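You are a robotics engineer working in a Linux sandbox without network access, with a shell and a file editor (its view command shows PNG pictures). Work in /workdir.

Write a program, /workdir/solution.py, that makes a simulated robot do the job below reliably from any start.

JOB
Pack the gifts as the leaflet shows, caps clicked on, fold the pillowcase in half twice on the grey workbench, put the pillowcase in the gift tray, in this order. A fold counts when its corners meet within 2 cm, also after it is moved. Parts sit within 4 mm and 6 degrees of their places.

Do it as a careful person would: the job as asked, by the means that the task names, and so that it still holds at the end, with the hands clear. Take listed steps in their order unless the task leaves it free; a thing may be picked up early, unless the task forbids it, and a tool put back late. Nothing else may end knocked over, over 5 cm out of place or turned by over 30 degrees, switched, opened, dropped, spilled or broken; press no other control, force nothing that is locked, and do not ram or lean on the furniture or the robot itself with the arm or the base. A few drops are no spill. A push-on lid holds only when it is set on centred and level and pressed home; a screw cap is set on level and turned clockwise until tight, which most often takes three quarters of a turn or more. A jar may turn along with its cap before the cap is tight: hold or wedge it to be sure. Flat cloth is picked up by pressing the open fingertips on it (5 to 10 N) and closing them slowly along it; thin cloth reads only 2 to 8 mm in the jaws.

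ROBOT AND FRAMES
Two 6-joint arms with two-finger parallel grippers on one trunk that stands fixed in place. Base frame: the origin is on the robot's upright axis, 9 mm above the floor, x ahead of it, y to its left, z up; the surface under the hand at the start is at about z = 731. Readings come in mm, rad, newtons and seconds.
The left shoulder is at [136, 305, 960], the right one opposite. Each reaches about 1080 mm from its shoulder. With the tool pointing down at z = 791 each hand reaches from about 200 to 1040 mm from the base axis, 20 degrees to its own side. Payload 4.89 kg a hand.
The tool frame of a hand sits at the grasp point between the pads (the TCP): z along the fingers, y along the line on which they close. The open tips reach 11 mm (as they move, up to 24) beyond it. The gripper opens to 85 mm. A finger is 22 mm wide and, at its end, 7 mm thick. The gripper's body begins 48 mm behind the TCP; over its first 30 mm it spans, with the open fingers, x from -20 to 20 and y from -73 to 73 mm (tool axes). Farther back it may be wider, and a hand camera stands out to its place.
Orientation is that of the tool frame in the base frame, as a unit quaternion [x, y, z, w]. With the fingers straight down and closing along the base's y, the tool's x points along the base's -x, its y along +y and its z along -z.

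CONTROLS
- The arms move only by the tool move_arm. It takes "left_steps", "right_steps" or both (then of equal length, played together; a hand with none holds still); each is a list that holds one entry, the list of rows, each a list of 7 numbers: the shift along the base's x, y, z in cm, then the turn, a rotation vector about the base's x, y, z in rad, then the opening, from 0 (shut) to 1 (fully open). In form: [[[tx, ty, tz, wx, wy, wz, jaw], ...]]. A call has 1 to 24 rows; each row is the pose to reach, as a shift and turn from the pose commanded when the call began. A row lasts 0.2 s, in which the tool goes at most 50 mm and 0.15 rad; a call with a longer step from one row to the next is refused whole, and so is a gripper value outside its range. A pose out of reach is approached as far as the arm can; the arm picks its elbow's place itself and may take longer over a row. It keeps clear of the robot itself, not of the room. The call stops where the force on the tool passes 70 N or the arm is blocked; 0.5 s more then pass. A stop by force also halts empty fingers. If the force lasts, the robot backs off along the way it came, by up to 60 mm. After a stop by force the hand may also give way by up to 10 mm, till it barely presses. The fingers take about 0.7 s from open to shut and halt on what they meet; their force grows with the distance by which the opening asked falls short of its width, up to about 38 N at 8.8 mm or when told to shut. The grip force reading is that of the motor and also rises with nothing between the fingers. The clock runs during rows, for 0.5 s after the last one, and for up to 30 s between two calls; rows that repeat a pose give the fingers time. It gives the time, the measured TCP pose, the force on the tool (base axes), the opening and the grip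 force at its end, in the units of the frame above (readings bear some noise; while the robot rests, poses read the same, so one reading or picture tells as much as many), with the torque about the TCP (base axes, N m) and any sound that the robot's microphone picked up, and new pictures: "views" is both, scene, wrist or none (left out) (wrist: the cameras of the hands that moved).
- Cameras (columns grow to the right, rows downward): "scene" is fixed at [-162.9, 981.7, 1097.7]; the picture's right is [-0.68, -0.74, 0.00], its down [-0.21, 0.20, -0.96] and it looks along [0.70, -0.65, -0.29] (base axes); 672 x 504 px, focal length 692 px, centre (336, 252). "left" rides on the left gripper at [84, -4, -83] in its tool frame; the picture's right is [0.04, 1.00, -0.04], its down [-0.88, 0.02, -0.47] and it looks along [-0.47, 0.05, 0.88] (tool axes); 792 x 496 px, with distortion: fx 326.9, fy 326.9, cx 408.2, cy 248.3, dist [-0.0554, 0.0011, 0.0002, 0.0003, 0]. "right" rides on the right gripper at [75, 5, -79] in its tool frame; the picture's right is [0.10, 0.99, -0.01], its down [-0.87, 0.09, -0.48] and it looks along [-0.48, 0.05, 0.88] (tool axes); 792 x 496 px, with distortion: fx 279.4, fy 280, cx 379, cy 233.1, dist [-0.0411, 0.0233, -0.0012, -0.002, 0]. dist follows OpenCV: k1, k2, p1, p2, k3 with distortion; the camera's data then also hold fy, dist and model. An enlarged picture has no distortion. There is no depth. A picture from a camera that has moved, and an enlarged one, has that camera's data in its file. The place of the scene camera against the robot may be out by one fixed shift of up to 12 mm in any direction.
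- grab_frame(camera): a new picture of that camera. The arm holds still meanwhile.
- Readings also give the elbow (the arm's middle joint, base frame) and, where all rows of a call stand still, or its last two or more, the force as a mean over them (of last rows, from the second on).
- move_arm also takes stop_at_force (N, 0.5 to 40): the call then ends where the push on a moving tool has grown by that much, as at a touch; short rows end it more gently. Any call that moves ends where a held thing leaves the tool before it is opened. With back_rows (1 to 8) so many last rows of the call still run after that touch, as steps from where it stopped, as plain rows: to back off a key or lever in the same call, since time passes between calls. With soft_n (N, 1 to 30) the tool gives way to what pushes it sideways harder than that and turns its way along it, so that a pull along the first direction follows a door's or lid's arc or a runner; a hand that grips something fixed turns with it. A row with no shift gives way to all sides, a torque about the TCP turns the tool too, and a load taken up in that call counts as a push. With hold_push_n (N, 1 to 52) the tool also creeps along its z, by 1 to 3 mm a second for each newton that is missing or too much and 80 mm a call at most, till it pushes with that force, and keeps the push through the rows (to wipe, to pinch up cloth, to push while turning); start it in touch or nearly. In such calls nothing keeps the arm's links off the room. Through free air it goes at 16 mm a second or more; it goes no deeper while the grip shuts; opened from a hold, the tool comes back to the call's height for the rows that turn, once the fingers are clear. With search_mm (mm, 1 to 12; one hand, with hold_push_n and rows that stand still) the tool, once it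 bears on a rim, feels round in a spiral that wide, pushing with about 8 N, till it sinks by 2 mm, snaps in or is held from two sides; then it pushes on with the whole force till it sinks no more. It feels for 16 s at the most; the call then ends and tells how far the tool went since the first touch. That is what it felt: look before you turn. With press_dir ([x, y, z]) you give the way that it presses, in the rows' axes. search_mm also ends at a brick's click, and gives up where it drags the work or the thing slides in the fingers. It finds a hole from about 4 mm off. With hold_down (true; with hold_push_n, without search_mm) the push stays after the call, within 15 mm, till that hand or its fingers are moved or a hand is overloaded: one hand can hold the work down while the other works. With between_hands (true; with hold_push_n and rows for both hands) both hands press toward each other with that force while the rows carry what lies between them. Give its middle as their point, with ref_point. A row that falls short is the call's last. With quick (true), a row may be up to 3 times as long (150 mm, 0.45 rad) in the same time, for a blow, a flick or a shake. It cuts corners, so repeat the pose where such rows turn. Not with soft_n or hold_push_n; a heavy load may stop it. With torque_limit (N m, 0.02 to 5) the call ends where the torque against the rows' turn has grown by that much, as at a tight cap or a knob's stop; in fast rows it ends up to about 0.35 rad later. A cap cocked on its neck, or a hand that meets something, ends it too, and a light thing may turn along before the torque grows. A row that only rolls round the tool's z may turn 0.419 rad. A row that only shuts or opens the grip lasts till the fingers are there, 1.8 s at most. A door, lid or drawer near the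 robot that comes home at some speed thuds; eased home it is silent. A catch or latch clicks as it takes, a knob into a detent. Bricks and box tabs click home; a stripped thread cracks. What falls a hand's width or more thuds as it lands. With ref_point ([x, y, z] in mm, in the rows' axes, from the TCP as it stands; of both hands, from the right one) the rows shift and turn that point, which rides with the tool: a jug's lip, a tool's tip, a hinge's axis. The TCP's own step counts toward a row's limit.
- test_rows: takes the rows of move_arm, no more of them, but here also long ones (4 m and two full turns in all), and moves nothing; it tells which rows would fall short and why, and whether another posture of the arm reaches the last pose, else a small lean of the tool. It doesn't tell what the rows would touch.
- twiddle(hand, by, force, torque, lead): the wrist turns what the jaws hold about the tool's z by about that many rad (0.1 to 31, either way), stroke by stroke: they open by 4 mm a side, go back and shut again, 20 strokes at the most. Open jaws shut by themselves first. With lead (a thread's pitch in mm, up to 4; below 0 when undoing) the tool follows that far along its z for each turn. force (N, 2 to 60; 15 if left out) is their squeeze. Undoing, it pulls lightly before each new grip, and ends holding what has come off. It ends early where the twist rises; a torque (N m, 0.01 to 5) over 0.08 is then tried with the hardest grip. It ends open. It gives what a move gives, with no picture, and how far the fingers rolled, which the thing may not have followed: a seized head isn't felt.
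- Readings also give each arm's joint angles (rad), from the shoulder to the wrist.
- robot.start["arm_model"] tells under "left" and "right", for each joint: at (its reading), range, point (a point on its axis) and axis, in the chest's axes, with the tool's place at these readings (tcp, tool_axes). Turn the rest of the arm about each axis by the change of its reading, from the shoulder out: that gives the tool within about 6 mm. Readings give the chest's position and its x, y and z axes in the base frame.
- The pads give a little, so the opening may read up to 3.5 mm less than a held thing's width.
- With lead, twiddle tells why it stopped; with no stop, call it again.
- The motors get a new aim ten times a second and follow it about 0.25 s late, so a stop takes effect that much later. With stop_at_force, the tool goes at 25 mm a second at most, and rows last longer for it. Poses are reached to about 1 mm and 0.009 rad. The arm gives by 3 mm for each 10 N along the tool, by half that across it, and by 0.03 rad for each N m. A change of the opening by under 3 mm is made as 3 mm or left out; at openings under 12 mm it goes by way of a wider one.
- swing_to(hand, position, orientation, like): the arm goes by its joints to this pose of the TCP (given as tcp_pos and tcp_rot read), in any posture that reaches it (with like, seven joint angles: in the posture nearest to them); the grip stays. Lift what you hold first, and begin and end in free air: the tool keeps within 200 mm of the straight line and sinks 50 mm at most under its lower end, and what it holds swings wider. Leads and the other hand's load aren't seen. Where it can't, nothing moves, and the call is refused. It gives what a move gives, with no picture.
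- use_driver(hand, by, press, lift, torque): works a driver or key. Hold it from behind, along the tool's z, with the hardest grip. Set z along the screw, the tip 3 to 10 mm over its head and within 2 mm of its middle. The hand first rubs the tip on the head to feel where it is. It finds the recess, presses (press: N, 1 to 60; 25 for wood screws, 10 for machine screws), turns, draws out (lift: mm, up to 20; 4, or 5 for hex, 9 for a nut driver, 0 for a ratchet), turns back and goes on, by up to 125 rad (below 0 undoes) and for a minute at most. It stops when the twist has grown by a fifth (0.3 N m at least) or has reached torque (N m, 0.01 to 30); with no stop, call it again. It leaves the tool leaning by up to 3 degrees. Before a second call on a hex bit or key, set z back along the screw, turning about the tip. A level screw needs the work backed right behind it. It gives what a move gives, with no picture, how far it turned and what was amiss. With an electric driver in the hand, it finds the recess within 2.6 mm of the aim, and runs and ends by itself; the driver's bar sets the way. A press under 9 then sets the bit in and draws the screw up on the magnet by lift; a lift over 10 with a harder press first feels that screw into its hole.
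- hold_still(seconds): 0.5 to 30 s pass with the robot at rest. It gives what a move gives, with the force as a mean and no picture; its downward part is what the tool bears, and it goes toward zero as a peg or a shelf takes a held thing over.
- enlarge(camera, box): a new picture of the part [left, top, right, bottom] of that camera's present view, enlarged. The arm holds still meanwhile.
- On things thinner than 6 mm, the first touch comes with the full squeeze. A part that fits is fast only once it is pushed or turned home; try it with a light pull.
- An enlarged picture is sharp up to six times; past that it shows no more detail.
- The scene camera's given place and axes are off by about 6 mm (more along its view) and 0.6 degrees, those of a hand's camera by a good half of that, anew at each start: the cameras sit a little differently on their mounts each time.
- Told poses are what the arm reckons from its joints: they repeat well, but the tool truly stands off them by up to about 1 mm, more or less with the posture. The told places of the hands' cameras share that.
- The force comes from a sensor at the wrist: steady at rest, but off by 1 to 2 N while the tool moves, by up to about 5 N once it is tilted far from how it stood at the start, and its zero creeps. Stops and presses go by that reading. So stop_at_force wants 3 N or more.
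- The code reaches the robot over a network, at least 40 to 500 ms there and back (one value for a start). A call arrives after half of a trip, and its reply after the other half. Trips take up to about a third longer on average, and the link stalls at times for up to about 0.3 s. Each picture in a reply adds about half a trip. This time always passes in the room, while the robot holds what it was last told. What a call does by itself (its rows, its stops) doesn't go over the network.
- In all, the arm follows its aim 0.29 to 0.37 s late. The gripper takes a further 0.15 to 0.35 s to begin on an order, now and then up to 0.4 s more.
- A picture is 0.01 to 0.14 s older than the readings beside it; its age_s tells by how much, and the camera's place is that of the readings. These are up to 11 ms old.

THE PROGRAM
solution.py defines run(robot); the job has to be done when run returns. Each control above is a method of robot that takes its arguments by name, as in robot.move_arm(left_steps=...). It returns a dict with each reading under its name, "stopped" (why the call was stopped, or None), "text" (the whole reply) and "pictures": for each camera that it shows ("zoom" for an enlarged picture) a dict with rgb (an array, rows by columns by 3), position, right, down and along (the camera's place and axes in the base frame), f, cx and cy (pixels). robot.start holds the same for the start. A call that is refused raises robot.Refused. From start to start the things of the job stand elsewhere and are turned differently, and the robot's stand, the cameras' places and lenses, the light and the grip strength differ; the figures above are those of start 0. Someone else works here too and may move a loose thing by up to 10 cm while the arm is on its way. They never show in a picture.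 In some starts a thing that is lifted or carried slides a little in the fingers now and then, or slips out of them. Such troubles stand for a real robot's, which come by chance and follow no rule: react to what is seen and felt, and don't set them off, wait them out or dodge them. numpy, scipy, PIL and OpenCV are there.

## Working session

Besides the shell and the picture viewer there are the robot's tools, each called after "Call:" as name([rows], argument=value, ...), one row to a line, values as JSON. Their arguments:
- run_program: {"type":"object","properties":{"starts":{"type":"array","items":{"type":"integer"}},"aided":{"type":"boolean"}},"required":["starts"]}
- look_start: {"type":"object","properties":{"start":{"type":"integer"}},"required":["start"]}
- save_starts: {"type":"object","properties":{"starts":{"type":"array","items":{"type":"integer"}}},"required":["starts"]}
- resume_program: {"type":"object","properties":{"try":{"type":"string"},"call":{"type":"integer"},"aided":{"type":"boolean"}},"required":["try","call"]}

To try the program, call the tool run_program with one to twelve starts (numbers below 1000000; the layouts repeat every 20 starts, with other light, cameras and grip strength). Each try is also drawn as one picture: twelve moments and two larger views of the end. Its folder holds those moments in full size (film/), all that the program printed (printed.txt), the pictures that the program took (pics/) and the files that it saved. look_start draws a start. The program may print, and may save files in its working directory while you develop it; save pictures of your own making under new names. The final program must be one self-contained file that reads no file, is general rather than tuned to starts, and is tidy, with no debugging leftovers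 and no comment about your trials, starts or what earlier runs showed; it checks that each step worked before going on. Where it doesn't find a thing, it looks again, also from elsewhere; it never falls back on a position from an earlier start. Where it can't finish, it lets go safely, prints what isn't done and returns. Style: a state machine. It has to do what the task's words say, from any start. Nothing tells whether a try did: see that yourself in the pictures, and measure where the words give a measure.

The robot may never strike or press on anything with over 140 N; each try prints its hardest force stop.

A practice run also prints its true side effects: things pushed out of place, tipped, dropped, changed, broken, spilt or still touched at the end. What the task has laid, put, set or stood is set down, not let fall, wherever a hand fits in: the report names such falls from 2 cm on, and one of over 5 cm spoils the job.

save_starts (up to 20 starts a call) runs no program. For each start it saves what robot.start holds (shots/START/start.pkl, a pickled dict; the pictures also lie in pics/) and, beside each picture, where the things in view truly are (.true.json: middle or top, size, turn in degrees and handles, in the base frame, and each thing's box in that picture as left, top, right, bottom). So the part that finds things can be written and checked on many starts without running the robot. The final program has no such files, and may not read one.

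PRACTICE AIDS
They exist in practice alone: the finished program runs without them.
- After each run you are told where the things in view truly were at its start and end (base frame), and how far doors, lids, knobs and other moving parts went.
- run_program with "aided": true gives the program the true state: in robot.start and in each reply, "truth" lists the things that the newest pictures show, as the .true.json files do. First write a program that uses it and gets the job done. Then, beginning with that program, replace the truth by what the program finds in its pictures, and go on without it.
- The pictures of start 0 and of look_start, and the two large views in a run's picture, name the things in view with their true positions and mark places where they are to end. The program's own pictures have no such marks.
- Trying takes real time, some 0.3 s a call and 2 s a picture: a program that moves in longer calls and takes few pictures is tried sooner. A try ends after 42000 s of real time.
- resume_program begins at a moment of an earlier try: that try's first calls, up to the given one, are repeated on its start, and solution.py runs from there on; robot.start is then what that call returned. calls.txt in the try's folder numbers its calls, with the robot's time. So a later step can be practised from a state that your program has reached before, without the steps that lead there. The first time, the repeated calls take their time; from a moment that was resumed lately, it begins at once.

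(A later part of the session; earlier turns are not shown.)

```bash
cd /workdir && cat src/e_cloth.py src/g_job.py
```

```text
# ---------------------------------------------------------------- planning folds

Line = namedtuple("Line", "point angle")        # where a pinch lies, and the direction in which its jaws close
Frame = namedtuple("Frame", "point angle jaw tilt", defaults=(0.0, 0.0))        # the same, with the wrists leaning that way
# The cloth hangs from the height `hang`; it is laid from `touch` down over the distance `run`, the wrists leaning ahead.
Drape = namedtuple("Drape", "hang touch run hang_tilt tilt")
LOOK_HEIGHT = 170.0
EDGE_INSET = 22.0               # from a side edge of the cloth to the hand next to it
LAY_ALLOWANCE = 3.5             # off the middle, since the two halves do not bend alike as they are laid
STACK_PIN = 58.0                # from the second crease to where the folded cloth is held


class Pinch(dict):
    """Both hands side by side on a pleat; for each its offset along the pleat and how far its wrist leans outwards."""

    def poses(self, point, angle, jaw=0.0, tilt=0.0):
        """The hands' poses with the shut fingertips on the line and the cameras on the outside."""
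        along = heading(angle + np.pi / 2)
        middle = np.mean([offset for offset, _ in self.values()])
        poses = {}
        for hand, (offset, splay) in self.items():
            rot = Rotation.from_rotvec(along * tilt) * pointing_down(angle - np.sign(offset - middle) * np.pi / 2, splay)
            poses[hand] = Step(point + along * offset - rot.apply(UP * TIP), rot, jaw)
        return poses

    def paths(self, frames):
        poses = [self.poses(*frame) for frame in frames]
        return {hand: [pose[hand] for pose in poses] for hand in self}


class Fold(namedtuple("Fold", "pinch start end drape")):
    """The cloth is pinched up along the new crease, lifted till both halves hang together, and laid down again."""

    BACK_OFF = 25.0

    def hover(self, height, jaw=FULL_OPEN):
        return Frame(self.start.point + UP * height, self.start.angle, jaw)

    def lifting(self):
        return [self.hover(self.drape.hang, 0.0)]

    def crossing(self):
        """Takes the hanging cloth to where the laying begins."""
        top = self.lifting()[-1]
        begin = self.end.point - heading(self.end.angle) * self.drape.run + UP * self.drape.hang
        turn = wrap(self.end.angle - top.angle)
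        return [Frame(top.point + (begin - top.point) * s, top.angle + turn * s, 0.0, top.tilt + (self.drape.hang_tilt - top.tilt) * s)
                for s in (0.25, 0.5, 0.75, 1.0)]

    def laying(self, count=16):
        """Lowers the cloth on a slant, so that it trails flat behind the hands."""
        end, drape = self.end, self.drape
        begin, low = end.point - heading(end.angle) * drape.run + UP * drape.touch, end.point + UP * 13
        return [Frame(begin + (low - begin) * s, end.angle, 0.0, drape.hang_tilt + (drape.tilt - drape.hang_tilt) * s)
                for s in np.linspace(0, 1, count + 1)]

    def leaving(self, jaw=28.0):
        """Opens the jaws and draws them off the cloth."""
        loose, away = self.end.point + UP * 18, heading(self.end.angle) * self.BACK_OFF + UP * 10
        points = [loose + away * s for s in (0, 0, 0, 1 / 3, 2 / 3, 1)] + [loose + away + UP * 40, loose + UP * 110]
        return [Frame(point, self.end.angle, jaw, self.drape.tilt) for point in points]

    def margin(self, rig, floor):
        """The least margin of the arms along the way; it gives up early once that is under `floor`."""
        least = np.inf
        for frame in reversed([self.hover(LOOK_HEIGHT), *self.lifting(), *self.crossing()[1::2], *self.laying(2)[1:], *self.leaving()[-2:]]):
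            least = min(least, rig.margin(self.pinch.poses(*frame)))
            if least < floor:
                break
        return least


class Haul(Fold):
    """The folded cloth is taken by its crease, peeled off the bench without dragging its corners, and laid down again."""

    BACK_OFF = 10.0

    def lifting(self):
        return [Frame(self.start.point + UP * height - heading(self.start.angle) * back, self.start.angle, 0.0, tilt)
                for height, back, tilt in ((50, 15, 0.2), (100, 50, 0.3), (self.drape.hang, 90, 0.5))]


def roomiest(rig, options, enough=20.0):
    """Of (cost, folds in a row) options, the first fold of the one whose margin is best for its cost."""
    best, best_score = None, -np.inf
    for cost, folds in sorted(options, key=lambda option: option[0]):
        margin = enough
        for fold in folds:
            if margin > max(best_score + cost, 0):
                margin = min(margin, fold.margin(rig, max(best_score + cost, 0)))
        if margin > max(best_score + cost, 0):
            best, best_score = folds[0], margin - cost
    if best is None:
        raise Trouble("the arms cannot reach where the pillowcase has to go")
    return best


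def strip_fold(middle, angle, end):
    """Halves a strip whose open edge has this middle and direction."""
    return Fold(Pinch(right=(-EDGE_INSET, 0), left=(-152, 0)), Line(middle, angle), end, Drape(150, 150, 210, 0.5, 0.5))


def stack_places(place):
    """Where the open edge of the folded cloth may come to lie, with the costs; `place` is the middle of the free room."""
    ahead, left = heading(place.angle), heading(place.angle + np.pi / 2)
    return [(forward / 10 + abs(aside) / 10, Line(place.point + ahead * (forward - 120) + left * (aside - 97), place.angle + np.pi))
            for forward, aside in itertools.product((0, 30, 60), (0, 40, -40))]


def first_fold(rig, sheet, place):
    """Chooses how far to turn and shift the cloth while it hangs, so that both arms can work on both folds."""
    length, width = sheet.size
    ahead, left = heading(place.angle), heading(place.angle + np.pi / 2)
    depth, span = length / 2, width / 2 - EDGE_INSET
    pinch = Pinch(left=(-span, 0), right=(span, 0))
    options = []
    for run, hang_tilt, back, turn in itertools.product((1.23, 1.08), (0.5, 0.65, 0.8), (20, 0, 35), np.radians([66, 58, 74, 50])):
        angle = place.angle + np.pi - turn
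        crease, side = heading(angle), heading(angle + np.pi / 2)
        middle = place.point - ahead * back - left * 25
        open_edge = middle - crease * depth / 2
        overhang = back + abs(crease @ ahead) * depth / 2 + abs(side @ ahead) * width / 2 - length / 2
        options.append((max(overhang, 0) + (hang_tilt - 0.5) * 20 + (1.23 - run) * 40,
                        [Fold(pinch, Line(sheet.centre, sheet.angle + np.pi), Line(middle + crease * depth / 2, angle),
                              Drape(depth, depth, depth * run, hang_tilt, 0.5)),
                         strip_fold(open_edge, bearing(side), Line(open_edge + side * 60, bearing(side)))]))
    return roomiest(rig, options, 30.0)


def second_fold(rig, sheet, place):
    angle = bearing(sheet.corners[2] - sheet.corners[3])
    middle = sheet.middle(2) - heading(angle) * LAY_ALLOWANCE
    return roomiest(rig, [(cost, [strip_fold(middle, angle, end)]) for cost, end in stack_places(place)])


def haul(rig, sheet, ends, run):
    """Takes the folded cloth to one of these (cost, line) ends; the wrists lean as far as the arms' reach asks for."""
    out = heading(sheet.angle)
    start = Line(sheet.middle(1) + out * ((sheet.middle(0) - sheet.middle(1)) @ out - STACK_PIN + 5), sheet.angle)
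    return roomiest(rig, [(cost + 30 * (left + right) + 15 * (abs(hang_tilt - 0.5) + abs(tilt - 0.35)),
                           [Haul(Pinch(right=(-EDGE_INSET - 4, right), left=(-169, left)), start, end._replace(point=end.point + UP * 2),
                                 Drape(163, 108, run, hang_tilt, tilt))])
                          for (cost, end), left, right, hang_tilt, tilt
                          in itertools.product(ends, (0, 0.15, 0.3, 0.45), (0, 0.15), (0.5, 0.3, 0.7), (0.35, 0.2, 0.05))])


def haul_to_tray(rig, sheet, tray):
    """The corners stay clear of the right wall and of the insert; the first crease may touch the left wall."""
    front = TRAY_WALL - TRAY_LENGTH / 2
    aside = min(101.0, (TRAY_WIDTH / 2 - TRAY_WALL) * tray.scale - 10)
    end = tray.point(front + 80 / tray.scale, -aside / tray.scale, TRAY_FLOOR)
    return haul(rig, sheet, [(0.0, Line(end, tray.angle + np.pi))], (INSERT_FRONT - front) * tray.scale - 112)


class Job(Packing):
    """The states that fold the pillowcase and lay it in the tray, and the loop that runs all states."""

    MOST_VISITS = 12            # to one state, for one thing

    def __init__(self, robot):
        super().__init__(robot)
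        self.sheet = None           # the pillowcase as it was last seen or laid
        self.place = None           # the middle of the free room on the bench, and the way ahead there
        self.fold = None            # the fold or haul that is under way

    def hover(self, fold, height):
        """Takes both hands over a pinch and gives their pictures."""
        self.rig.travel(fold.pinch.poses(*fold.hover(height)), self.level + height)
        return [self.eyes.look(hand) for hand in HANDS]

    def rest(self):
        self.rig.travel({hand: self.planner().rest(hand) for hand in HANDS}, self.level + CRUISE)

    def approach(self, plan):
        """Measures the cloth from above the planned pinch, plans anew, and makes sure from close by that it is still there."""
        self.sheet = find_sheet(self.hover(plan(self.sheet), LOOK_HEIGHT + (0 if self.sheet.folds else 35)), self.sheet)
        fold = plan(self.sheet)
        seen, support = fit_sheet(self.hover(fold, 80), self.sheet)
        if support < 0.3 or level_distance(seen.centre, self.sheet.centre) > 15:
            raise Trouble("the pillowcase has been moved")
        self.fold = fold

    def gather(self, opening, push, rows):
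        """Presses the open fingertips on the cloth and closes them along it."""
        rig, fold = self.rig, self.fold
        rig.play(fold.pinch.paths([fold.hover(height + tip_reach(opening) - TIP, opening) for height in (80, 80, 12)]), stride=25)
        rig.play({hand: [rig.aim[hand]._replace(jaw=jaw) for jaw in [opening] * 4 + [*np.linspace(opening, 0, rows + 1)]]
                  for hand in HANDS}, hold_push_n=push)
        rig.shift(HANDS, UP * (4 + 0.4 * push))

    def scoop(self, opening=80.0, push=4.0):
        """Pins the folded cloth with one finger of each hand, while the other one sweeps the crease up against it."""
        rig, fold = self.rig, self.fold
        out = heading(fold.start.angle)
        low = fold.start.point + out * (opening / 2 - 5) + UP * (12 + tip_reach(opening) - TIP)
        rig.play(fold.pinch.paths([Frame(low + UP * 24 - out * 3, fold.start.angle, opening, 0.05)]), stride=25)
        rig.play(fold.pinch.paths([Frame(low, fold.start.angle, opening, 0.05)]), stride=8)
        sweep = [(out * (max(jaw, 10) - opening) / 2, jaw) for jaw in [opening] * 4 + [*np.linspace(opening, 10, 17), 0.0]]
        with suppress(Slipped):     # layers that slide over each other are felt as a slip
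            rig.play({hand: [Step(rig.aim[hand].pos + by, rig.aim[hand].rot, jaw) for by, jaw in sweep] for hand in HANDS}, hold_push_n=push)
        rig.shift(HANDS, 0 * UP, 0.0)
        rig.shift(HANDS, UP * (4 + 0.4 * push))

    def hang(self):
        """Lifts the pinched cloth and takes it to where the laying begins."""
        for frames in (self.fold.lifting(), self.fold.crossing()):
            if min(self.rig.opening(hand) for hand in HANDS) < 1:
                raise Slipped("the pillowcase is not in the fingers")
            self.rig.play(self.fold.pinch.paths(frames), stride=25)

    def lay(self, folds):
        """Lays the hanging cloth down and lets go of it."""
        rig, fold = self.rig, self.fold
        rig.play(fold.pinch.paths(fold.laying()[:-3]), stride=25)
        rig.play(fold.pinch.paths(fold.laying()[-3:]), stride=8, stop_at_force=10)
        rig.play(fold.pinch.paths(fold.leaving()))
        trail = Sheet.SIZES[folds][0] / 2 - (STACK_PIN if isinstance(fold, Haul) else 17)
        aside = -Sheet.SIZES[2][1] / 2 if folds == 2 else 0.0
        self.sheet = Sheet.ideal(fold.end.point - heading(fold.end.angle) * trail + heading(fold.end.angle + np.pi / 2) * aside,
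                                 fold.end.angle, folds)
        self.fold = None

    def find_cloth(self):
        """Looks over the whole bench for the pillowcase, and goes on according to its folds."""
        views = self.look_over_bench()
        folds, angle = (self.sheet.folds, self.sheet.angle) if self.sheet else (0, 0.0)
        turns = np.radians(np.arange(-45, 46, 3) if folds else np.arange(-90, 90, 3))
        self.sheet, _ = fit_sheet(views, spot_sheet(views, self.bench.chart, folds, angle + turns))
        self.rest()
        if self.tray.outside(self.sheet.centre) < 0:
            return State.CHECK_TRAY
        return (State.FOLD_ONCE, State.FOLD_TWICE, State.CHECK_FOLDS)[folds]

    def fold_once(self):
        sheet = self.sheet
        self.place = Line(sheet.centre + heading(sheet.angle + np.pi / 2) * max(245 - self.tray.outside(sheet.centre), 0), sheet.angle)
        self.approach(lambda sheet: first_fold(self.rig, sheet, self.place))
        self.gather(opening=48, push=8, rows=1)
        self.hang()
        self.lay(folds=1)
        return State.FOLD_TWICE

    def fold_twice(self):
        self.approach(lambda sheet: second_fold(self.rig, sheet, self.place))
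        self.gather(opening=75, push=14, rows=4)
        self.hang()
        self.lay(folds=2)
        return State.CHECK_FOLDS

    def squaring(self, sheet):
        return haul(self.rig, sheet, [(cost, end._replace(point=end.point - heading(end.angle) * 35)) for cost, end in stack_places(self.place)], 165)

    def check_folds(self):
        self.sheet = find_sheet(self.hover(self.squaring(self.sheet), LOOK_HEIGHT), self.sheet)
        return State.LAY_IN_TRAY

    def square_up(self):
        """Hanging from its crease once more, the folded cloth evens out."""
        self.approach(self.squaring)
        self.scoop()
        self.hang()
        self.lay(folds=2)
        return State.CHECK_FOLDS

    def lay_in_tray(self):
        self.approach(lambda sheet: haul_to_tray(self.rig, sheet, self.tray))
        self.scoop()
        self.hang()
        tray, support = fit_tray([self.eyes.look(hand) for hand in HANDS], self.tray, list(self.parts.values()), STANDING_TRAY)
        if support < 0.25 or level_distance(tray.centre, self.tray.centre) > 6:
            self.tray_in_doubt = True
            raise Trouble("the tray is not where it was")
        self.lay(folds=2)
        return State.CHECK_TRAY

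    def check_tray(self):
        """Sees whether the pillowcase lies folded within the walls of the tray."""
        views, _ = self.look_round(self.sheet.centre, distance=330)
        self.sheet = find_sheet(views, self.sheet, [self.tray, *self.parts.values()])
        if self.tray.outside(self.sheet.corners).max() > 12:
            raise Trouble("the pillowcase hangs over the tray's wall")
        return State.WITHDRAW

    def recover_cloth(self):
        """Lays what the hands still hold on the bench, and lifts them clear."""
        rig, fold = self.rig, self.fold
        if fold and max(rig.opening(hand) for hand in HANDS) > 1 and all(rig.aim[hand].jaw == 0 for hand in HANDS) \
                and rig.aim["right"].pos[2] > self.level + 100:
            self.fold = fold._replace(end=fold.start) if isinstance(fold, Haul) else fold
            rig.play(self.fold.pinch.paths(self.fold.crossing()[-1:]), stride=25)
            self.lay(min(self.sheet.folds + 1, 2))
        self.fold = None
        rig.shift(HANDS, UP * 5, 60.0)
        rig.shift(HANDS, UP * max(self.level + CRUISE - rig.aim["right"].pos[2], 0), stride=25)
        self.rest()
        return State.FIND_TRAY if self.tray_in_doubt else State.FIND_CLOTH

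    def give_up(self):
        """Tells what is left to do, sets down what the hands hold and lets go of it."""
        undone = [f"pack the {kind.name}" for kind in GIFTS + CAPS if kind not in self.packed]
        undone += ["fold the pillowcase in half", "fold it in half again", "lay it neatly in the gift tray"][self.sheet.folds if self.sheet else 0:]
        print("Not done: " + "; ".join(undone) + ".")
        holding = [hand for hand in HANDS if self.rig.aim[hand].jaw == 0 and self.rig.opening(hand) > 1]
        if holding:
            self.rig.shift(holding, UP * (self.level + TIP - min(self.rig.aim[hand].pos[2] for hand in holding)), stride=4, stop_at_force=5)
            self.rig.shift(holding, UP * 2, FULL_OPEN)
        return State.WITHDRAW

    def withdraw(self):
        if self.tray:
            self.rest()
        return State.END

    def work(self):
        state, visits = State.SURVEY, Counter()
        while state is not State.END:
            visits[state, self.kind] += 1
            if visits[state, self.kind] > self.MOST_VISITS:
                state = State.GIVE_UP
            try:
                state = getattr(self, state.name.lower())()
            except Trouble as trouble:
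                print(f"{state.name}: {trouble}")
                recovery = State.RECOVER_CLOTH if len(self.packed) == len(GIFTS + CAPS) else State.RECOVER_PART
                state = {State.GIVE_UP: State.WITHDRAW, State.WITHDRAW: State.END}.get(state, recovery)


def run(robot):
    Job(robot).work()
```

```bash
cd /workdir && cat src/c_sheet.py src/f_pack.py
```

```text
# ---------------------------------------------------------------- finding the pillowcase

CLOTH_LENGTH, CLOTH_WIDTH = 410.0, 302.0


def pink(r, g, b):
    """Strong light bleaches the cloth, so less of its tint is asked for where the picture is bright."""
    least = 0.1 - 0.085 * ramp(r, np.log(215), np.log(255))
    return ramp(np.minimum(r - g, 1.5 * (b - g) + 0.25) / least, 0.6, 1.4)


def rosy(r, g, b):
    return r - 0.7 * g


class Sheet(namedtuple("Sheet", "corners folds")):
    """The pillowcase's outline on the level that it lies on, anticlockwise; the latest crease joins the first two corners."""

    SIZES = ((CLOTH_LENGTH, CLOTH_WIDTH), (CLOTH_LENGTH / 2 - 6, CLOTH_WIDTH + 6), (CLOTH_WIDTH / 2 + 3, CLOTH_LENGTH / 2 + 3))
    HEIGHTS = ((1, 1, 1, 1), (9, 2, 2, 2), (13, 5, 3, 3))

    @classmethod
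    def ideal(cls, centre, angle, folds):
        """A true rectangle whose latest crease lies towards `angle`."""
        halves = np.array([heading(angle), heading(angle + np.pi / 2)]) * np.c_[list(cls.SIZES[folds])] / 2
        return cls(centre + np.array([(1, -1), (1, 1), (-1, 1), (-1, -1)]) @ halves, folds)

    @property
    def centre(self):
        return self.corners.mean(0)

    @property
    def angle(self):
        return bearing(self.middle(0) - self.middle(2))

    def middle(self, side):
        return (self.corners[side] + self.corners[side - 3]) / 2

    @property
    def size(self):
        return level_distance(self.middle(0), self.middle(2)), level_distance(self.middle(1), self.middle(3))

    @property
    def distortion(self):
        """How far the corners lie off those of a neat fold."""
        return np.linalg.norm(self.corners - Sheet.ideal(self.centre, self.angle, self.folds).corners, axis=1).max()

    def inside(self, points):
        inward = [unit(np.cross(UP, self.corners[side - 3] - self.corners[side])) for side in range(4)]
        return np.min([(points - corner) @ normal for corner, normal in zip(self.corners, inward)], axis=0)

    def outline(self, count=24):
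        return joined(stretch(self.corners[side] + UP * height, self.corners[side - 3] + UP * height, count)
                      for side, height in enumerate(self.HEIGHTS[self.folds]))

    def tips(self, flares, length=36.0):
        """The stubs of the edges next to the corners, each of which flares out by so much."""
        stubs = []
        for side, height in enumerate(self.HEIGHTS[self.folds]):
            start, end = self.corners[[side, side - 3]] + UP * height
            along = unit(end - start)
            first, last = np.outer(flares[2 * side:2 * side + 2], np.cross(along, UP))
            stubs += [stretch(start + along * 2, start + along * length + first, 10), stretch(end - along * length + last, end - along * 2, 10)]
        return joined(stubs)

    def shifted(self, shifts):
        return self._replace(corners=self.corners + np.c_[np.reshape(shifts, (4, 2)), np.zeros(4)])


def spot_sheet(views, chart, folds, turns):
    """The place on the chart that looks most like the pillowcase with so many folds, turned by one of these angles."""
    pinkness = mosaic(views, chart, pink)
    around = Chart((0, 0, 0), chart.angle, (np.hypot(*Sheet.SIZES[folds]) + 70,) * 2, chart.cell).points()
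    best = (-np.inf, None)
    for angle in chart.angle + np.array(turns):
        inside = Sheet.ideal(np.zeros(3), angle, folds).inside(around)
        cloth, rim = (inside > 0) * (0.2 + (inside < 25)), (inside < 0) & (inside > -20)
        match = cv2.filter2D(pinkness, -1, cloth / cloth.sum() - rim / rim.sum(), borderType=cv2.BORDER_CONSTANT)
        if match.max() > best[0]:
            best = (match.max(), Sheet.ideal(chart.place(cv2.minMaxLoc(match)[3]), angle, folds))
    return best[1]


def fit_sheet(views, guess, hiding=()):
    """The outline fitted to the cloth's edges, and how well they bear it out."""
    def sheet(values):
        return guess.shifted(values[:8].reshape(4, 2) + values[8:])

    values, support = fit_edges(views, lambda v, eye: sheet(v).outline(), np.zeros(10), (16, 12, 8, 5, 5), [3] * 8 + [20] * 2,
                                lambda v, eye, points: in_sight(eye, points, hiding), rosy, 5.0)
    return sheet(values), support


def fit_corners(views, sheet):
    """The edges are wavy, so the corners are found best from the stubs next to them."""
    values, support = fit_edges(views, lambda v, eye: sheet.shifted(v[:8]).tips(v[8:]), np.zeros(16), (12, 9, 6, 4, 3, 2), [8] * 8 + [3] * 8,
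                                colour=rosy, slack=2.0)
    return sheet.shifted(values[:8]), support


def find_sheet(views, guess, hiding=()):
    """Finds the pillowcase near a guess, and makes sure that it has the shape that its folds should give it."""
    chart = Chart(guess.centre, guess.angle, np.add(guess.size, 300), 4)
    sheet, support = fit_sheet(views, spot_sheet(views, chart, guess.folds, np.radians(np.arange(-30, 31, 3))), hiding)
    if guess.folds < 2:
        sheet, support = fit_corners(views, sheet)
    if support < 0.4 or sheet.distortion > 25:
        raise Trouble("the pillowcase does not lie as it should")
    return sheet


# ---------------------------------------------------------------- the state machine

class State(Enum):
    SURVEY = auto()
    FIND_TRAY = auto()
    CHOOSE_PART = auto()
    SEARCH_PARTS = auto()
    FIND_PART = auto()
    TAKE_PART = auto()
    SET_DOWN = auto()
    SEAT_PART = auto()
    PRESS_CAP = auto()
    CHECK_PART = auto()
    RECOVER_PART = auto()
    FIND_CLOTH = auto()
    FOLD_ONCE = auto()
    FOLD_TWICE = auto()
    CHECK_FOLDS = auto()
    SQUARE_UP = auto()
    LAY_IN_TRAY = auto()
    CHECK_TRAY = auto()
    RECOVER_CLOTH = auto()
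    GIVE_UP = auto()
    WITHDRAW = auto()
    END = auto()


WORKPLACE = Chart((640, 0, 740), 0, (960, 1700), 4)
SURVEY_POSES = ((430, 300, 1100, 0, -0.25), (560, 480, 1080, -1.57, 0.1), (420, 330, 980, 0, 0.1), (580, 260, 1080, 1.57, -0.45))
STANDING_TRAY = np.array([10, 10, 0.001, 10, 0.001])        # a tray of known size can only shift and turn on the bench
CAPPED = {LID: (JAR, 36.0), CAP: (MIST, 83.0)}          # what each cap closes, and how far above its foot
ENTRY = {OIL: 19.0, JAR: 19.0, MIST: 19.0, LID: 9.0, CAP: 21.0}          # how far a part sinks from the rim to its seat


class Packing:
    """The states that find the gifts and their caps and pack them."""

    def __init__(self, robot):
        self.rig = Rig(robot)
        self.eyes = Eyes(self.rig)
        self.bench = self.tray = None
        self.tray_in_doubt = False
        self.slots = {}             # the hole of each gift
        self.parts = {}             # each part as it was last seen
        self.packed = set()
        self.clicked = set()
        self.kind = self.transfer = self.held = None

    @property
    def level(self):
        return self.tray.centre[2]

    def others(self, kind):
        return [part for part in self.parts.values() if part.kind is not kind]

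    def planner(self, without=None):
        return Planner(self.rig, self.bench, self.tray, self.others(without))

    def nearest_hand(self, point):
        return min(HANDS, key=lambda hand: level_distance(point, self.rig.arms[hand].base))

    def go(self, hand, pose):
        """Takes an empty hand to a pose, once the other one is out of the way."""
        for idle in set(HANDS) - {hand}:
            rest = self.planner().rest(idle)
            if np.linalg.norm(self.rig.aim[idle].pos - rest.pos) > 20:
                self.rig.travel({idle: rest}, self.level + CRUISE)
        self.rig.travel({hand: pose}, self.level + CRUISE)

    def look_round(self, point, radius=None, distance=300.0, turns=(-1.3, 0.0, 1.3)):
        """Pictures of a point from several sides: whole ones, and enlarged ones if a radius is given."""
        hand = self.nearest_hand(point)
        whole, close = [], []
        for pose in self.planner().lookouts(hand, point, turns, distance):
            self.go(hand, pose)
            whole.append(self.eyes.look(hand))
            if radius:
                close.append(self.eyes.closeup(hand, point, radius))
        return (whole, close) if len(whole) > 1 else ([], [])

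    def look_over_bench(self):
        views = []
        for x, y, z, yaw, pitch in SURVEY_POSES:
            self.rig.travel({hand: Step(np.array([x, side * y, z], float), pointing_down(side * yaw, pitch), FULL_OPEN)
                             for hand, side in zip(HANDS, (1, -1))}, 960)
            views += [self.eyes.look(hand) for hand in HANDS]
        return views

    def spot_parts(self, views, kinds):
        for kind in kinds:
            self.parts.pop(kind, None)
        for kind in sorted(kinds, key=(MIST, JAR, OIL, LID, CAP).index):
            part, score = spot_part(views, Part(kind, self.tray.scale, np.zeros(3), UP), self.bench.chart, self.bench,
                                    [self.tray, *self.parts.values()])
            if score > 0:
                self.parts[kind] = part

    def seat(self, kind):
        """A part as it is to sit in the tray."""
        gift, height = CAPPED.get(kind, (kind, 0.0))
        return Part(kind, self.tray.scale, None, UP).resting(self.tray.point(HOLE_ROW, self.slots[gift] * HOLE_PITCH, TRAY_FLOOR + height))

    def survey(self):
        """Calibrates the cameras, and finds the bench, the tray and roughly the parts."""
        views = self.look_over_bench()
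        cameras = list(self.eyes.cameras.values())
        calibrate(views, cameras, WORKPLACE)
        for camera in cameras:
            balance([view for view in views if view.camera is camera], camera, Chart((720, 0, 740), 0, (440, 1000), 8))
        self.bench = Bench(views, WORKPLACE)
        self.tray, _ = fit_tray(views, spot_tray(views, WORKPLACE))
        near, close = self.look_round(self.tray.point(HOLE_ROW, 0, INSERT_TOP), 105, 340)
        if len(self.bench.board):
            views += self.look_round(np.median(self.bench.board, axis=0), distance=360)[0]
        calibrate(views + near, cameras, WORKPLACE)
        self.tray, self.slots = read_holes(close, fit_tray(near, self.tray)[0])
        self.bench = Bench(views + near, WORKPLACE.raised(self.level - WORKPLACE.centre[2]))
        self.spot_parts(views, GIFTS + CAPS)
        return State.CHOOSE_PART

    def place_tray(self, tray):
        self.tray = tray
        self.parts.update({kind: self.seat(kind) for kind in self.packed})

    def find_tray(self):
        """Sees whether the tray still stands where it did, and finds it anew if not."""
        tray, support = fit_tray(self.look_round(self.tray.point(40, 0, 0), distance=380)[0], self.tray,
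                                 [self.parts[kind] for kind in self.packed], STANDING_TRAY)
        if support < 0.35:
            views = self.look_over_bench()
            self.place_tray(fit_tray(views, spot_tray(views, self.bench.chart)._replace(scale=tray.scale), (), STANDING_TRAY)[0])
            self.bench = Bench(views, self.bench.chart)
            return State.FIND_TRAY
        self.place_tray(tray)
        self.tray_in_doubt = False
        return State.CHOOSE_PART

    def choose_part(self):
        """The leaflet's order: the three gifts, then the two caps."""
        self.kind = next((kind for kind in GIFTS + CAPS if kind not in self.packed), None)
        if self.kind is None:
            return State.FIND_CLOTH
        return State.FIND_PART if self.kind in self.parts else State.SEARCH_PARTS

    def search_parts(self):
        self.spot_parts(self.look_over_bench(), set(GIFTS + CAPS) - self.packed)
        return State.CHOOSE_PART

    def find_part(self):
        """Looks closely where the part was last seen, and round about if it is not there."""
        last = self.parts[self.kind]
        whole, close = self.look_round(last.middle, last.height / 2 + 40)
        if not whole:
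            return State.SEARCH_PARTS
        others, place = [self.tray, *self.others(self.kind)], at_height(last.middle, self.level)
        part, score = spot_part(close, last, Chart(place, 0, (130, 130), 2.5), self.bench, others, thorough=True)
        if score < 0.5 or level_distance(part.middle, last.middle) > 35:
            self.parts[self.kind], score = spot_part(whole, last, Chart(place, 0, (330, 330), 3), self.bench, others, thorough=True)
            if score < 0.35 or level_distance(self.parts[self.kind].middle, last.middle) < 10:
                return State.SEARCH_PARTS
            return State.FIND_PART
        if self.kind in CAPS:
            part = right_way_up(close, part)
        self.parts[self.kind] = part._replace(axis=UP) if part.tilt < 0.07 else part
        return State.TAKE_PART

    def take_part(self):
        """Makes sure from above that the part is still there, grips it and lifts it."""
        rig, part = self.rig, self.parts[self.kind]
        planner = self.planner(self.kind)
        score, hand, take, put, target = transfer = planner.next_move(part, self.seat(self.kind))
        if score < -3:
            raise Trouble(f"no hand fits round the {self.kind.name}")
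        self.transfer = transfer
        back = way_back(take, part, 10)
        self.go(hand, take._replace(pos=take.pos + back))
        views = [self.eyes.closeup(hand, part.middle, part.height / 2 + 30)]
        seen, support = confirm_part(views, part, [self.tray, *self.others(self.kind)])
        if support < 0.4:
            return State.FIND_PART
        take = take._replace(pos=take.pos + seen.middle - part.middle)
        rig.move(hand, take.pos + back)
        if rig.move(hand, take.pos, stride=5, stop_at_force=5):
            if np.linalg.norm(rig.measured(hand).pos - take.pos) > 4:
                raise Trouble(f"the fingers met something on their way to the {self.kind.name}")
            rig.shift([hand], UP * 1.5)
        rig.move(hand, jaw=0.0)
        if not -5 < rig.opening(hand) - 2 * part.radius < 3:
            rig.move(hand, jaw=take.jaw)
            raise Trouble(f"the {self.kind.name} is not squarely in the jaws")
        grasp = rig.measured(hand)
        self.held = seen.moved(grasp, TOOL)
        self.held = self.held._replace(middle=self.held.middle * (1, 0, 1), axis=unit(self.held.axis * (1, 0, 1)))
        rig.shift([hand], UP * (planner.around.highest_between(grasp.pos, put.pos) + 25 - seen.lowest))
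        return State.SEAT_PART if self.tray.covers(target.middle) else State.SET_DOWN

    def carry(self, pose):
        """Takes the held part to a pose at its present height, and makes sure that it is still in the jaws."""
        hand = self.transfer.hand
        self.rig.travel({hand: pose._replace(jaw=0.0)}, self.rig.aim[hand].pos[2], stride=25)
        if self.rig.opening(hand) < 5:
            raise Slipped(f"the {self.kind.name} slipped out of the fingers")

    def release(self, jaw):
        """Opens the jaws and draws them off the part."""
        hand = self.transfer.hand
        pose = self.rig.measured(hand)
        self.parts[self.kind], self.held = self.held.moved(TOOL, pose), None
        self.rig.move(hand, jaw=jaw)
        self.rig.shift([hand], way_back(pose, self.parts[self.kind], 25), stride=25)

    def set_down(self):
        """Sets the part down on the bench, where the next grip can take it."""
        _, hand, _, put, target = self.transfer
        self.carry(put._replace(pos=put.pos + UP * 22))
        if not self.rig.move(hand, put.pos - UP * 25, stride=2, stop_at_force=4):
            raise Trouble(f"the {self.kind.name} did not reach the bench")
        self.release(put.jaw)
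        self.parts[self.kind] = target
        if self.tray_in_doubt:
            return State.FIND_TRAY
        return State.TAKE_PART if put.rot.apply(UP)[2] < -0.99 and target.standing else State.FIND_PART

    def see_seat(self, hand):
        """Corrects the tray's place by a close look at the held part's hole, or at the gift that it closes."""
        mark = self.tray.hole(self.slots[self.kind], self.kind) if self.kind in GIFTS else self.seat(CAPPED[self.kind][0])
        seen, support = confirm_part([self.eyes.closeup(hand, mark.at(0.7 * mark.height), mark.radius + 25)], mark,
                                     [self.tray, self.held.moved(TOOL, self.rig.measured(hand)),
                                      *(self.parts[kind] for kind in self.packed - {mark.kind})])
        if support < 0.45:
            self.tray_in_doubt = True
            raise Trouble(f"the seat of the {self.kind.name} is not where it was")
        self.place_tray(self.tray._replace(centre=at_height(self.tray.centre + seen.middle - mark.middle, self.level)))

    def see_held(self, hand):
        """Sees how the part sits between the fingers."""
        pose = self.rig.measured(hand)
        part = self.held.moved(TOOL, pose)
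        part, support = fit_held(self.eyes.closeup(hand, part.middle, part.height / 2 + 20), part, pose)
        if support > 0.35:
            self.held = part.moved(pose, TOOL)

    def seat_part(self):
        """Lowers a gift into its hole, or a cap on to its gift."""
        rig, (_, hand, _, put, _) = self.rig, self.transfer
        above = put._replace(pos=at_height(put.pos, rig.aim[hand].pos[2]))
        aside = above._replace(pos=above.pos - put.rot.apply([40, 0, 0]))
        self.carry(aside if rig.margin({hand: aside}) > 5 else above)
        self.see_seat(hand)
        self.see_held(hand)
        seat, entry = self.seat(self.kind), ENTRY[self.kind] * self.tray.scale
        rot = put.rot * Rotation.align_vectors(UP, -self.held.axis)[0] if self.held.tilt < np.pi - 0.05 else put.rot
        home = seat.at(0) - rot.apply(self.held.at(0))
        self.carry(Step(home + UP * (entry + 10), rot, 0.0))
        rig.sounds.clear()
        rig.move(hand, home - UP * 8, stride=2, stop_at_force=5)
        if rig.measured(hand).pos[2] - home[2] > 0.7 * entry:
            rig.play({hand: [rig.aim[hand]] * 4}, hold_push_n=9, search_mm=4)
        if rig.measured(hand).pos[2] - home[2] > 0.75 * entry:
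            self.tray_in_doubt = True
            raise Trouble(f"the {self.kind.name} does not go home")
        if self.kind in CAPS:
            rig.play({hand: [rig.aim[hand]] * 5}, hold_push_n=12)
        self.release(put.jaw)
        return State.PRESS_CAP if self.kind in CAPS else State.CHECK_PART

    def press_cap(self):
        """Presses on the middle of the cap with the shut fingertips till it clicks."""
        rig, (_, hand, _, put, _) = self.rig, self.transfer
        cap = self.parts[self.kind]
        top = cap.at(cap.height) + UP * TIP
        rig.travel({hand: Step(top + UP * 15, put.rot, 0.0)}, rig.aim[hand].pos[2])
        rig.move(hand, top - UP * 15, stride=3, stop_at_force=5)
        for push in (25, 40, 52):
            rig.play({hand: [rig.aim[hand]] * 7}, hold_push_n=push)
            if any("snap" in sound or "click" in sound for sound in rig.sounds):
                self.clicked.add(self.kind)
                break
        rig.shift([hand], UP * 80, stride=20)
        return State.CHECK_PART

    def check_part(self):
        """Sees whether the part sits level and fully down in its place; a cap must also have clicked."""
        seat = self.seat(self.kind)
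        _, close = self.look_round(seat.middle, seat.height / 2 + 30, turns=(-1.0, 0.6))
        hiding = [self.tray, *(self.parts[kind] for kind in self.packed if level_distance(self.parts[kind].middle, seat.middle) > 5)]
        part, support = fit_part(close, confirm_part(close, seat, hiding)[0], hiding)
        self.parts[self.kind] = part
        if support < 0.45:
            return State.FIND_PART
        if part.tilt > 0.1 or part.middle[2] - seat.middle[2] > 3.5 or self.kind in set(CAPS) - self.clicked:
            return State.TAKE_PART
        self.packed.add(self.kind)
        self.place_tray(self.tray._replace(centre=at_height(self.tray.centre + part.middle - seat.middle, self.level)))
        return State.CHOOSE_PART

    def recover_part(self):
        """Lifts the hand clear. A part that it still holds is stood on the bench; a lost one is looked for below it."""
        if self.transfer is None:
            return State.CHOOSE_PART if self.slots else State.SURVEY
        rig, hand = self.rig, self.transfer.hand
        rig.move(hand, at_height(rig.aim[hand].pos, max(rig.aim[hand].pos[2], self.level + CRUISE + 30)), stride=20)
        if self.held and rig.opening(hand) < 5:
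            self.parts[self.kind], self.held = self.held.resting(at_height(rig.aim[hand].pos, self.level)), None
        if not self.held:
            return State.CHOOSE_PART
        self.transfer = self.planner(self.kind).putting_away(hand, self.held)
        return State.SET_DOWN
```

```bash
cd /workdir && ls dev && cat dev/h_base.py dev/h_job.py dev/h_fast.py dev/x1.py dev/x2.py cl.sh dev/pk.py
```

```text
data.py
h_base.py
h_c2.py
h_c3.py
h_c4.py
h_cloth.py
h_data.py
h_fast.py
h_folds.py
h_job.py
h_k1.py
h_k2.py
h_k3.py
h_k4.py
h_k5.py
h_k6.py
h_k7.py
h_k8.py
h_key.py
h_lab.py
h_map.py
h_p1.py
h_p2.py
h_pack.py
mkkey.py
moved.py
pk.py
plan_dbg.py
plan_test.py
reach2.py
reach3.py
reach4.py
reach5.py
t1.py
t2.py
t3.py
t4.py
t5.py
t_cal.py
t_find.py
t_leaf.py
t_parts.py
t_plan.py
t_tray.py
x1.py
x2.py


# ---- dev harness
import time
np.set_printoptions(precision=1, suppress=True, linewidth=170)
def log(*a):
    open('log.txt','a').write(' '.join(str(x) for x in a)+'\n')
class Watchdog(BaseException): pass
LIMIT=3000
class Spy:
    """wraps the robot: logs every call and keeps the truth"""
    def __init__(s,robot):
        s._r=robot; s.start=robot.start; s.Refused=robot.Refused; s.truth={}; s.n=0; s.t0=time.time(); s._take(robot.start); s.sc=robot.start['pictures'].get('scene')
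    def _take(s,r):
        for t in r.get('truth') or []: s.truth[t['name']+('_top' if 'top' in t else '')]=t
    def __getattr__(s,name):
        f=getattr(s._r,name)
        def call(**kw):
            if time.time()-s.t0>LIMIT or s.n>1500: log('CL WATCHDOG'); raise Watchdog()
            r=f(**kw); s.n+=1; s.last=r; s._take(r)
            hs=[h for h in HANDS if h+'_steps' in kw or kw.get('hand')==h] or (HANDS if name=='hold_still' else [])
            if 'left_tcp_pos' in r:
                opt={k:v for k,v in kw.items() if not k.endswith('_steps')}
                extra={k:v for k,v in r.items() if not k.startswith(('left_tcp','right_tcp','left_con','right_con','left_wr','right_wr','left_op','right_op','left_gr','right_gr','left_jo','right_jo','left_el','right_el','left_mean','right_mean','left joints','right joints','chest','stopped')) and k not in('text','pictures','truth','time_s','stopped','arm_model')}
                log(f"  [{s.n}] t={r['time_s']} real={time.time()-s.t0:.0f}",opt or '',*[f"{h[0]}:{r[h+'_tcp_pos']} F{r[h+'_contact_force']} T{r[h+'_wrist_torque']} o{r[h+'_opening']} g{r[h+'_gripper_force']}" for h in hs],(r['stopped'] or '')[11:90],extra or '')
            return r
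        return call
    def scene_zoom(s,p,half):
        if s.sc is None: s.sc=s.grab_frame(camera='scene')['pictures']['scene']
        c=s.sc; d=np.array(p)-c['position']; z=d@c['along']
        u=c['cx']+c['f']*(d@c['right'])/z; v=c['cy']+c['f']*(d@c['down'])/z; k=half*c['f']/z
        return s.enlarge(camera='scene',box=[int(b) for b in (max(0,u-k),max(0,v-k*.75),min(671,u+k),min(503,v+k*.75))])
    def corners(s): return np.array(s.truth['pillowcase']['own_corners'])
    def rep(s,tag,o,angle,at=None,half=160,cam=None):
        if cam: s.grab_frame(camera=cam)
        else: s.scene_zoom(o if at is None else at,half)
        t=heading(angle); C=s.corners(); v=np.cross(UP,t); T=s.truth['pillowcase']
        D=np.linalg.norm(C[:,None]-C[None],axis=2)
        log('CL',tag,' '.join('(%d %d %d)'%(round((c-o)@t),round((c-o)@v),round(c[2]-o[2])) for c in C),'top',round(T['top_z']-o[2]),'open',T['lies_open'],'d03 %d d12 %d max %d'%(D[0,3],D[1,2],D.max()))

import pickle,traceback,os
LIMIT=7000; SKIP=False
def ticket():
    for k in range(99):
        try: os.mkdir('/tmp/ticket/%d'%k); return k
        except FileExistsError: pass
def pts(Q): return ' '.join('%d,%d'%(round(q[0]),round(q[1])) for q in Q)
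class Dev(Job):
    def __init__(s,robot):
        s.spy=Spy(robot); super().__init__(s.spy); s.D=[]; s.tag='start'; s.i=ticket(); view=s.eyes.view; s.last=''
        def keep(hand,p):
            m=s.rig.measured(hand); q=dict(p); q['jpg']=cv2.imencode('.jpg',q.pop('rgb'),[1,97,cv2.IMWRITE_JPEG_SAMPLING_FACTOR,cv2.IMWRITE_JPEG_SAMPLING_FACTOR_444])[1]
            s.D.append(dict(tag=s.tag,kind=s.kind and s.kind.name,n=s.spy.n,hand=hand,pic=q,tcp=m.pos,rot=m.rot.as_quat(),jaw=m.jaw,truth=dict(s.spy.truth),zoom=p.get('dist') is None,tray=s.tray and tuple(s.tray),
                            sheet=s.sheet and tuple(s.sheet),parts={k.name:(v.middle,v.axis) for k,v in s.parts.items() if v},held=s.held and (s.held.middle,s.held.axis)))
            return view(hand,p)
        s.eyes.view=keep
        for st in State:
            if hasattr(s,st.name.lower()): setattr(s,st.name.lower(),s.wrapped(st,getattr(s,st.name.lower())))
        def err(p):
            t=s.spy.truth.get(p.kind.name)
            if p.height<1: return 'hole'
            return '%s e%s t%.0f/%s'%(p.kind.name,p.middle-t['centre'],np.degrees(p.tilt),t['tilt']) if t else '%s at %s tilt %.0f'%(p.kind.name,p.middle,np.degrees(p.tilt))
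        s.err=err
        for n in ('spot_part','confirm_part','fit_held'): s.watch(n,lambda r,n=n:log('TR  ',n[:4],(err(r[0]) if r[0] else 'none')+' sc %.2f'%r[1]))
        s.watch('fit_tray',lambda r:(log('FT',r[0].centre,'%.2f'%r[1]),s.tag=='LAY_IN_TRAY' and log('CL t%.2f/%.0f'%(r[1],level_distance(r[0].centre,s.tray.centre)))))
        def sup(r): s.sup=r[1]; log('FS',r[0].centre,'%.2f d%.0f'%(r[1],r[0].distortion))
        s.watch('fit_sheet',sup); s.watch('fit_corners',sup); s.watch('find_sheet',s.report)
    def watch(s,name,show):
        f=globals()[name]
        def g(*a,**k):
            r=f(*a,**k); show(r); return r
        globals()[name]=g
    def gap(s):
        C=s.spy.corners(); return np.linalg.norm(C[:,None]-C[None],axis=2).max()
    def report(s,sh):
        text='s%.2f d%.0f %.0fx%.0f'%(s.sup,sh.distortion,*sh.size)
        if 'pillowcase' in s.spy.truth:
            C=s.spy.corners(); A=np.array([-heading(sh.angle),heading(sh.angle+np.pi/2)]).T
            if sh.folds==0: text='e'+pts([(sh.centre-C.mean(0))@A])
            if sh.folds==1: text=pts((C[:2]-C[:1:-1])@A)
            if sh.folds==2: text='%s G%.0f (%s)'%(pts((C[:3]-C[3])@A),s.gap(),text); log('ST',s.tag,pts((sh.corners-C[3])@A),'|',pts((C[:3]-C[3])@A),'%.1f'%np.degrees(wrap(sh.angle-s.place.angle-np.pi)))
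        if sh.folds<2 or s.tag.startswith('CHECK'): log('CL',s.tag[-4:],text)
    def wrapped(s,st,f):
        def g():
            s.tag=st.name; log('TR',st.name,s.kind and s.kind.name,'n',s.spy.n)
            try: new=f()
            except Trouble as e: log('TR TROUBLE',e); s.kind or log('CL TROUBLE',st.name,str(e)[:60]); raise
            if st is State.TAKE_PART and s.transfer: log('TR   plan %.1f'%s.transfer.score,s.transfer.hand,s.transfer.target.middle)
            if st is State.CHECK_PART: log('TR   ->',new.name,s.err(s.parts[s.kind]),len(s.clicked))
            return new
        return g
    def hang(s):
        log('CL j%.0f/%.0f'%(s.rig.opening('right'),s.rig.opening('left'))+(' %s %s'%([v[1] for v in s.fold.pinch.values()],s.fold.drape[3:]) if s.tag=='LAY_IN_TRAY' else '').replace(' [0, 0]','').replace(' (0.5, 0.35)',''))
        super().hang()
    def spot_parts(s,*a):
        if not SKIP: super().spot_parts(*a)
    def place_tray(s,tray):
        if SKIP: s.tray=tray
        else: super().place_tray(tray)
    def choose_part(s):
        if SKIP: s.packed=set(GIFTS+CAPS); log('CL x%.2f'%s.tray.scale)
        return super().choose_part()
def run(robot):
    s=Dev(robot)
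    try: s.work()
    except Exception: log('TR EXC',traceback.format_exc()); log('CL EXC',traceback.format_exc()[-200:].replace('\n',' '))
    finally:
        import resource; log('RSS',resource.getrusage(0).ru_maxrss//1024,'cpu',time.process_time())
        pickle.dump(dict(D=s.D,truth=s.spy.truth,cams={h:(c.mount,c.cast) for h,c in s.eyes.cameras.items()}),open('pack.pkl','wb'))

import pickle,traceback,os
def ticket():
    for k in range(99):
        try: os.mkdir('/tmp/ticket/%d'%k); return k
        except FileExistsError: pass
def pts(Q): return ' '.join('%d,%d'%(round(q[0]),round(q[1])) for q in Q)
class Fast(Job):
    def __init__(s,robot,side=1):
        s.spy=spy=Spy(robot); super().__init__(spy); s.D=[]; s.i=ticket(); s.side=side; view=s.eyes.view; s.tag=''
        def keep(hand,p):
            m=s.rig.measured(hand); q=dict(p); q['jpg']=cv2.imencode('.jpg',q.pop('rgb'),[1,97,cv2.IMWRITE_JPEG_SAMPLING_FACTOR,cv2.IMWRITE_JPEG_SAMPLING_FACTOR_444])[1]
            s.D.append(dict(tag=s.tag,n=spy.n,hand=hand,pic=q,tcp=m.pos,rot=m.rot.as_quat(),jaw=m.jaw,truth=dict(spy.truth),zoom=p.get('dist') is None,tray=tuple(s.tray),side=s.side,sheet=s.sheet and tuple(s.sheet),fold=s.fold and (tuple(s.fold.start),tuple(s.fold.end))))
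            return view(hand,p)
        s.eyes.view=keep
        s.zt=zt=spy.truth['grey workbench_top']['top'][2]; C=spy.corners(); s.a=a=bearing(C[2]+C[3]-C[0]-C[1]); s.place=Line(at_height(C.mean(0),zt),a)
        tr=spy.truth['gift tray_top']; ta=np.radians(tr['yaw']); ta=a+wrap(4*(ta-a))/4; sc=tr['size'][1]/247
        s.tray=Tray(at_height(tr['top'],zt)+heading(ta)*39*sc,ta,sc)
    @property
    def hs(s): return ('right','left')[::s.side]      # open-edge hand, crease hand
    def rest(s): s.rig.travel({h:Step(np.array([380.0,540.0 if h=='left' else -540.0,s.zt+300]),pointing_down(0),85) for h in HANDS},s.zt+250)
    def shot(s,tag,hands=None):
        s.tag=tag; return [s.eyes.look(h) for h in hands or s.hs[:1]]
    def gap(s):
        C=s.spy.corners(); return np.linalg.norm(C[:,None]-C[None],axis=2).max()
    def axes(s,t): return np.array([-heading(t),s.side*heading(t+np.pi/2)]).T
    def C(s):
        C=s.spy.corners(); return C if s.side>0 else C[[1,0,3,2]]
    def rep(s,tag,t,hands=None):
        s.shot(tag,hands); C=s.C(); log('CL',tag,pts((C[:3]-C[3])@s.axes(t)),'G%.0f'%s.gap())
    def jaws(s): return 'j%.0f/%.0f'%tuple(s.rig.opening(h) for h in s.hs)
    def begin(s,fold):
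        s.fold=fold; s.rig.travel(fold.pinch.poses(*fold.hover(80)),s.zt+130)
    def sure(s,*a):
        for k in range(3):
            s.gather(*a)
            if min(s.rig.opening(h) for h in HANDS)>1: return
            log('CL miss'); s.rig.shift(HANDS,UP*5,a[0]); s.rig.shift(HANDS,UP*40); st=s.fold.start; s.fold=s.fold._replace(start=st._replace(point=st.point+heading(st.angle)*1.5))
    def plan1(s,off=0,inset=22):
        P,d=s.place,205; A,L=heading(P.angle),heading(P.angle+np.pi/2); pinch=Pinch(left=(inset-151,0),right=(151-inset,0)); opts=[]
        for run,ht,back,turn in itertools.product((1.23,1.08),(.5,.65,.8),(20,0,35),np.radians([66,58,74,50])):
            an=P.angle+np.pi-turn*s.side; cr,sd=heading(an),heading(an+s.side*np.pi/2); mid=P.point-A*back-L*25*s.side; oe=mid-cr*d/2
            oh=back+abs(cr@A)*d/2+abs(sd@A)*151-d
            opts.append((max(oh,0)+(ht-.5)*20+(1.23-run)*40,[Fold(pinch,Line(P.point+A*off,P.angle+np.pi),Line(mid+cr*d/2,an),Drape(d,d,d*run,ht,.5)),s.plan2(oe,bearing(sd),Line(oe+sd*60,bearing(sd)))]))
        return roomiest(s.rig,opts,30)
    def pair(s,a,b,sa=0,sb=0): return Pinch(zip(s.hs,[(-a*s.side,sa),(-b*s.side,sb)]))
    def plan2(s,mid,t,end,a=23,b=152): return Fold(s.pair(a,b),Line(mid,t),end,Drape(150,150,210,.5,.5))
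    def fold1(s,**k):
        s.rest(); f=s.plan1(**k); s.begin(f); s.sure(48,8,1); s.hang(); s.lay(1); s.shot('strip'); C=s.C(); u=unit(C[0]+C[3]-C[1]-C[2])
        log('CL',pts((C[:2]-C[:1:-1])@s.axes(bearing(-u))))
    def stack_line(s):
        P=s.place; return Line(P.point-heading(P.angle)*120-heading(P.angle+np.pi/2)*97*s.side,P.angle+np.pi)
    def start2(s,off=-2,dl=0,**k):
        C=s.C(); t=bearing(C[1]+C[2]-C[0]-C[3]); s.end=s.stack_line(); s.begin(s.plan2(at_height(C.mean(0),s.zt)+heading(t)*off,t+dl*s.side,s.end,**k))
    def fold2(s,**k):
        s.start2(**k); s.sure(75,14,4); j=s.jaws(); s.hang(); s.rep(j,s.end.angle); s.lay(2); s.rep('f2',s.end.angle)
    def grip_line(s,L):
        C=s.C(); e=s.end; out=heading(e.angle); log('CL @'+pts([((C[2]+C[3])/2-e.point)@s.axes(e.angle)]))
        return Line(e.point+out*(((C[2]+C[3])/2-e.point)@out+L+5),e.angle)
    def tray_line(s,wall=80):
        tr=s.tray; return Line(tr.point(-163,0,TRAY_FLOOR)+heading(tr.angle)*wall-heading(tr.angle+np.pi/2)*s.side*min(97,107*tr.scale-14)+UP*2,tr.angle+np.pi)
    def plan3(s,start,end,run,a=22,b=165):
        return roomiest(s.rig,[(30*(l+r)+15*(abs(ht-.5)+abs(t-.35)),[Haul(s.pair(a,b,*(r,l)[::s.side]),start,end,Drape(163,108,run,ht,t))])
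                               for l,r,ht,t in itertools.product((0,.15,.3,.45),(0,.15),(.5,.3,.7),(.35,.2,.05))])
    def to_tray(s,L=85):
        f=s.plan3(s.grip_line(L),s.tray_line(),247*s.tray.scale-112); s.begin(f); s.scoop(); j=s.jaws(); s.hang(); s.rep(j,f.end.angle); s.lay(2); s.rep('tray',f.end.angle)
        log('CL x%.2f'%s.tray.scale+(' %s %s'%([v[1] for v in f.pinch.values()],f.drape[3:])).replace(' [0, 0]','').replace(' (0.5, 0.35)',''))
def run(robot):
    s=Fast(robot)
    try: trial(s)
    except Exception as e: log('CL EXC',repr(e)[:150],traceback.extract_tb(e.__traceback__)[-1].lineno)
    finally: pickle.dump(dict(D=s.D,truth=s.spy.truth,cams={h:(c.mount,c.cast) for h,c in s.eyes.cameras.items()}),open('pack.pkl','wb'))
SKIP=True
class Dev(Dev):
    squared=0
    def check_folds(s):
        r=super().check_folds(); s.squared+=1
        return State.SQUARE_UP if s.squared<2 and (s.i%2 or s.gap()>19) else r
def trial(s):
    s.side=-1; off=[-2,0,2,-4][s.i%4]; log('CL',off)
    s.fold1(); s.fold2(off=off); s.to_tray()
#!/bin/bash
cd /workdir; for d in runs/$1_start*; do echo "${d##*start}: $(grep -h '^CL' $d/log.txt | sed 's/^CL //' | tr '\n' '|')"; done
import pickle,glob,numpy as np,cv2,sys
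sys.path.insert(0,'/workdir')
from mont import mont
np.set_printoptions(precision=1, suppress=True, linewidth=170)
for _f in sorted(glob.glob('/workdir/src/[a-z]_*.py')): exec(compile(open(_f).read(),_f,'exec'))
KINDS={k.name:k for k in GIFTS+CAPS}
def loadrun(pat,sel=lambda x:True):
    d=pickle.load(open(sorted(glob.glob(f'/workdir/runs/{pat}/pack.pkl'))[-1],'rb')); cams={h:Camera() for h in HANDS}; V=[]
    for h,(m,c) in d['cams'].items(): cams[h].mount,cams[h].cast=m,c
    for x in d['D']:
        if sel(x):
            p=dict(x['pic']); p['rgb']=cv2.imdecode(p['jpg'],1)
            v=View(p,Step(x['tcp'],Rotation.from_quat(x['rot']),x['jaw']),cams[x['hand']]); v.x=x; V.append(v)
    return d,V
def draw(v,pts,img=None,col=(0,255,0)):
    img=v.rgb[...,::-1].copy() if img is None else img
    for q in v.project(pts): cv2.circle(img,tuple((q*16).astype(int)),24,col,-1,cv2.LINE_AA,4)
    return img
def sheet(imgs,cols,scale,out='v/a.jpg'):
    h,w=max(i.shape[0] for i in imgs),max(i.shape[1] for i in imgs); rows=-(-len(imgs)//cols); S=np.zeros((rows*h,cols*w,3),np.uint8)
    for k,i in enumerate(imgs): S[k//cols*h:k//cols*h+i.shape[0],k%cols*w:k%cols*w+i.shape[1]]=i
    cv2.imwrite('/workdir/'+out,cv2.resize(S,None,fx=scale,fy=scale,interpolation=cv2.INTER_AREA),[1,90])
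```

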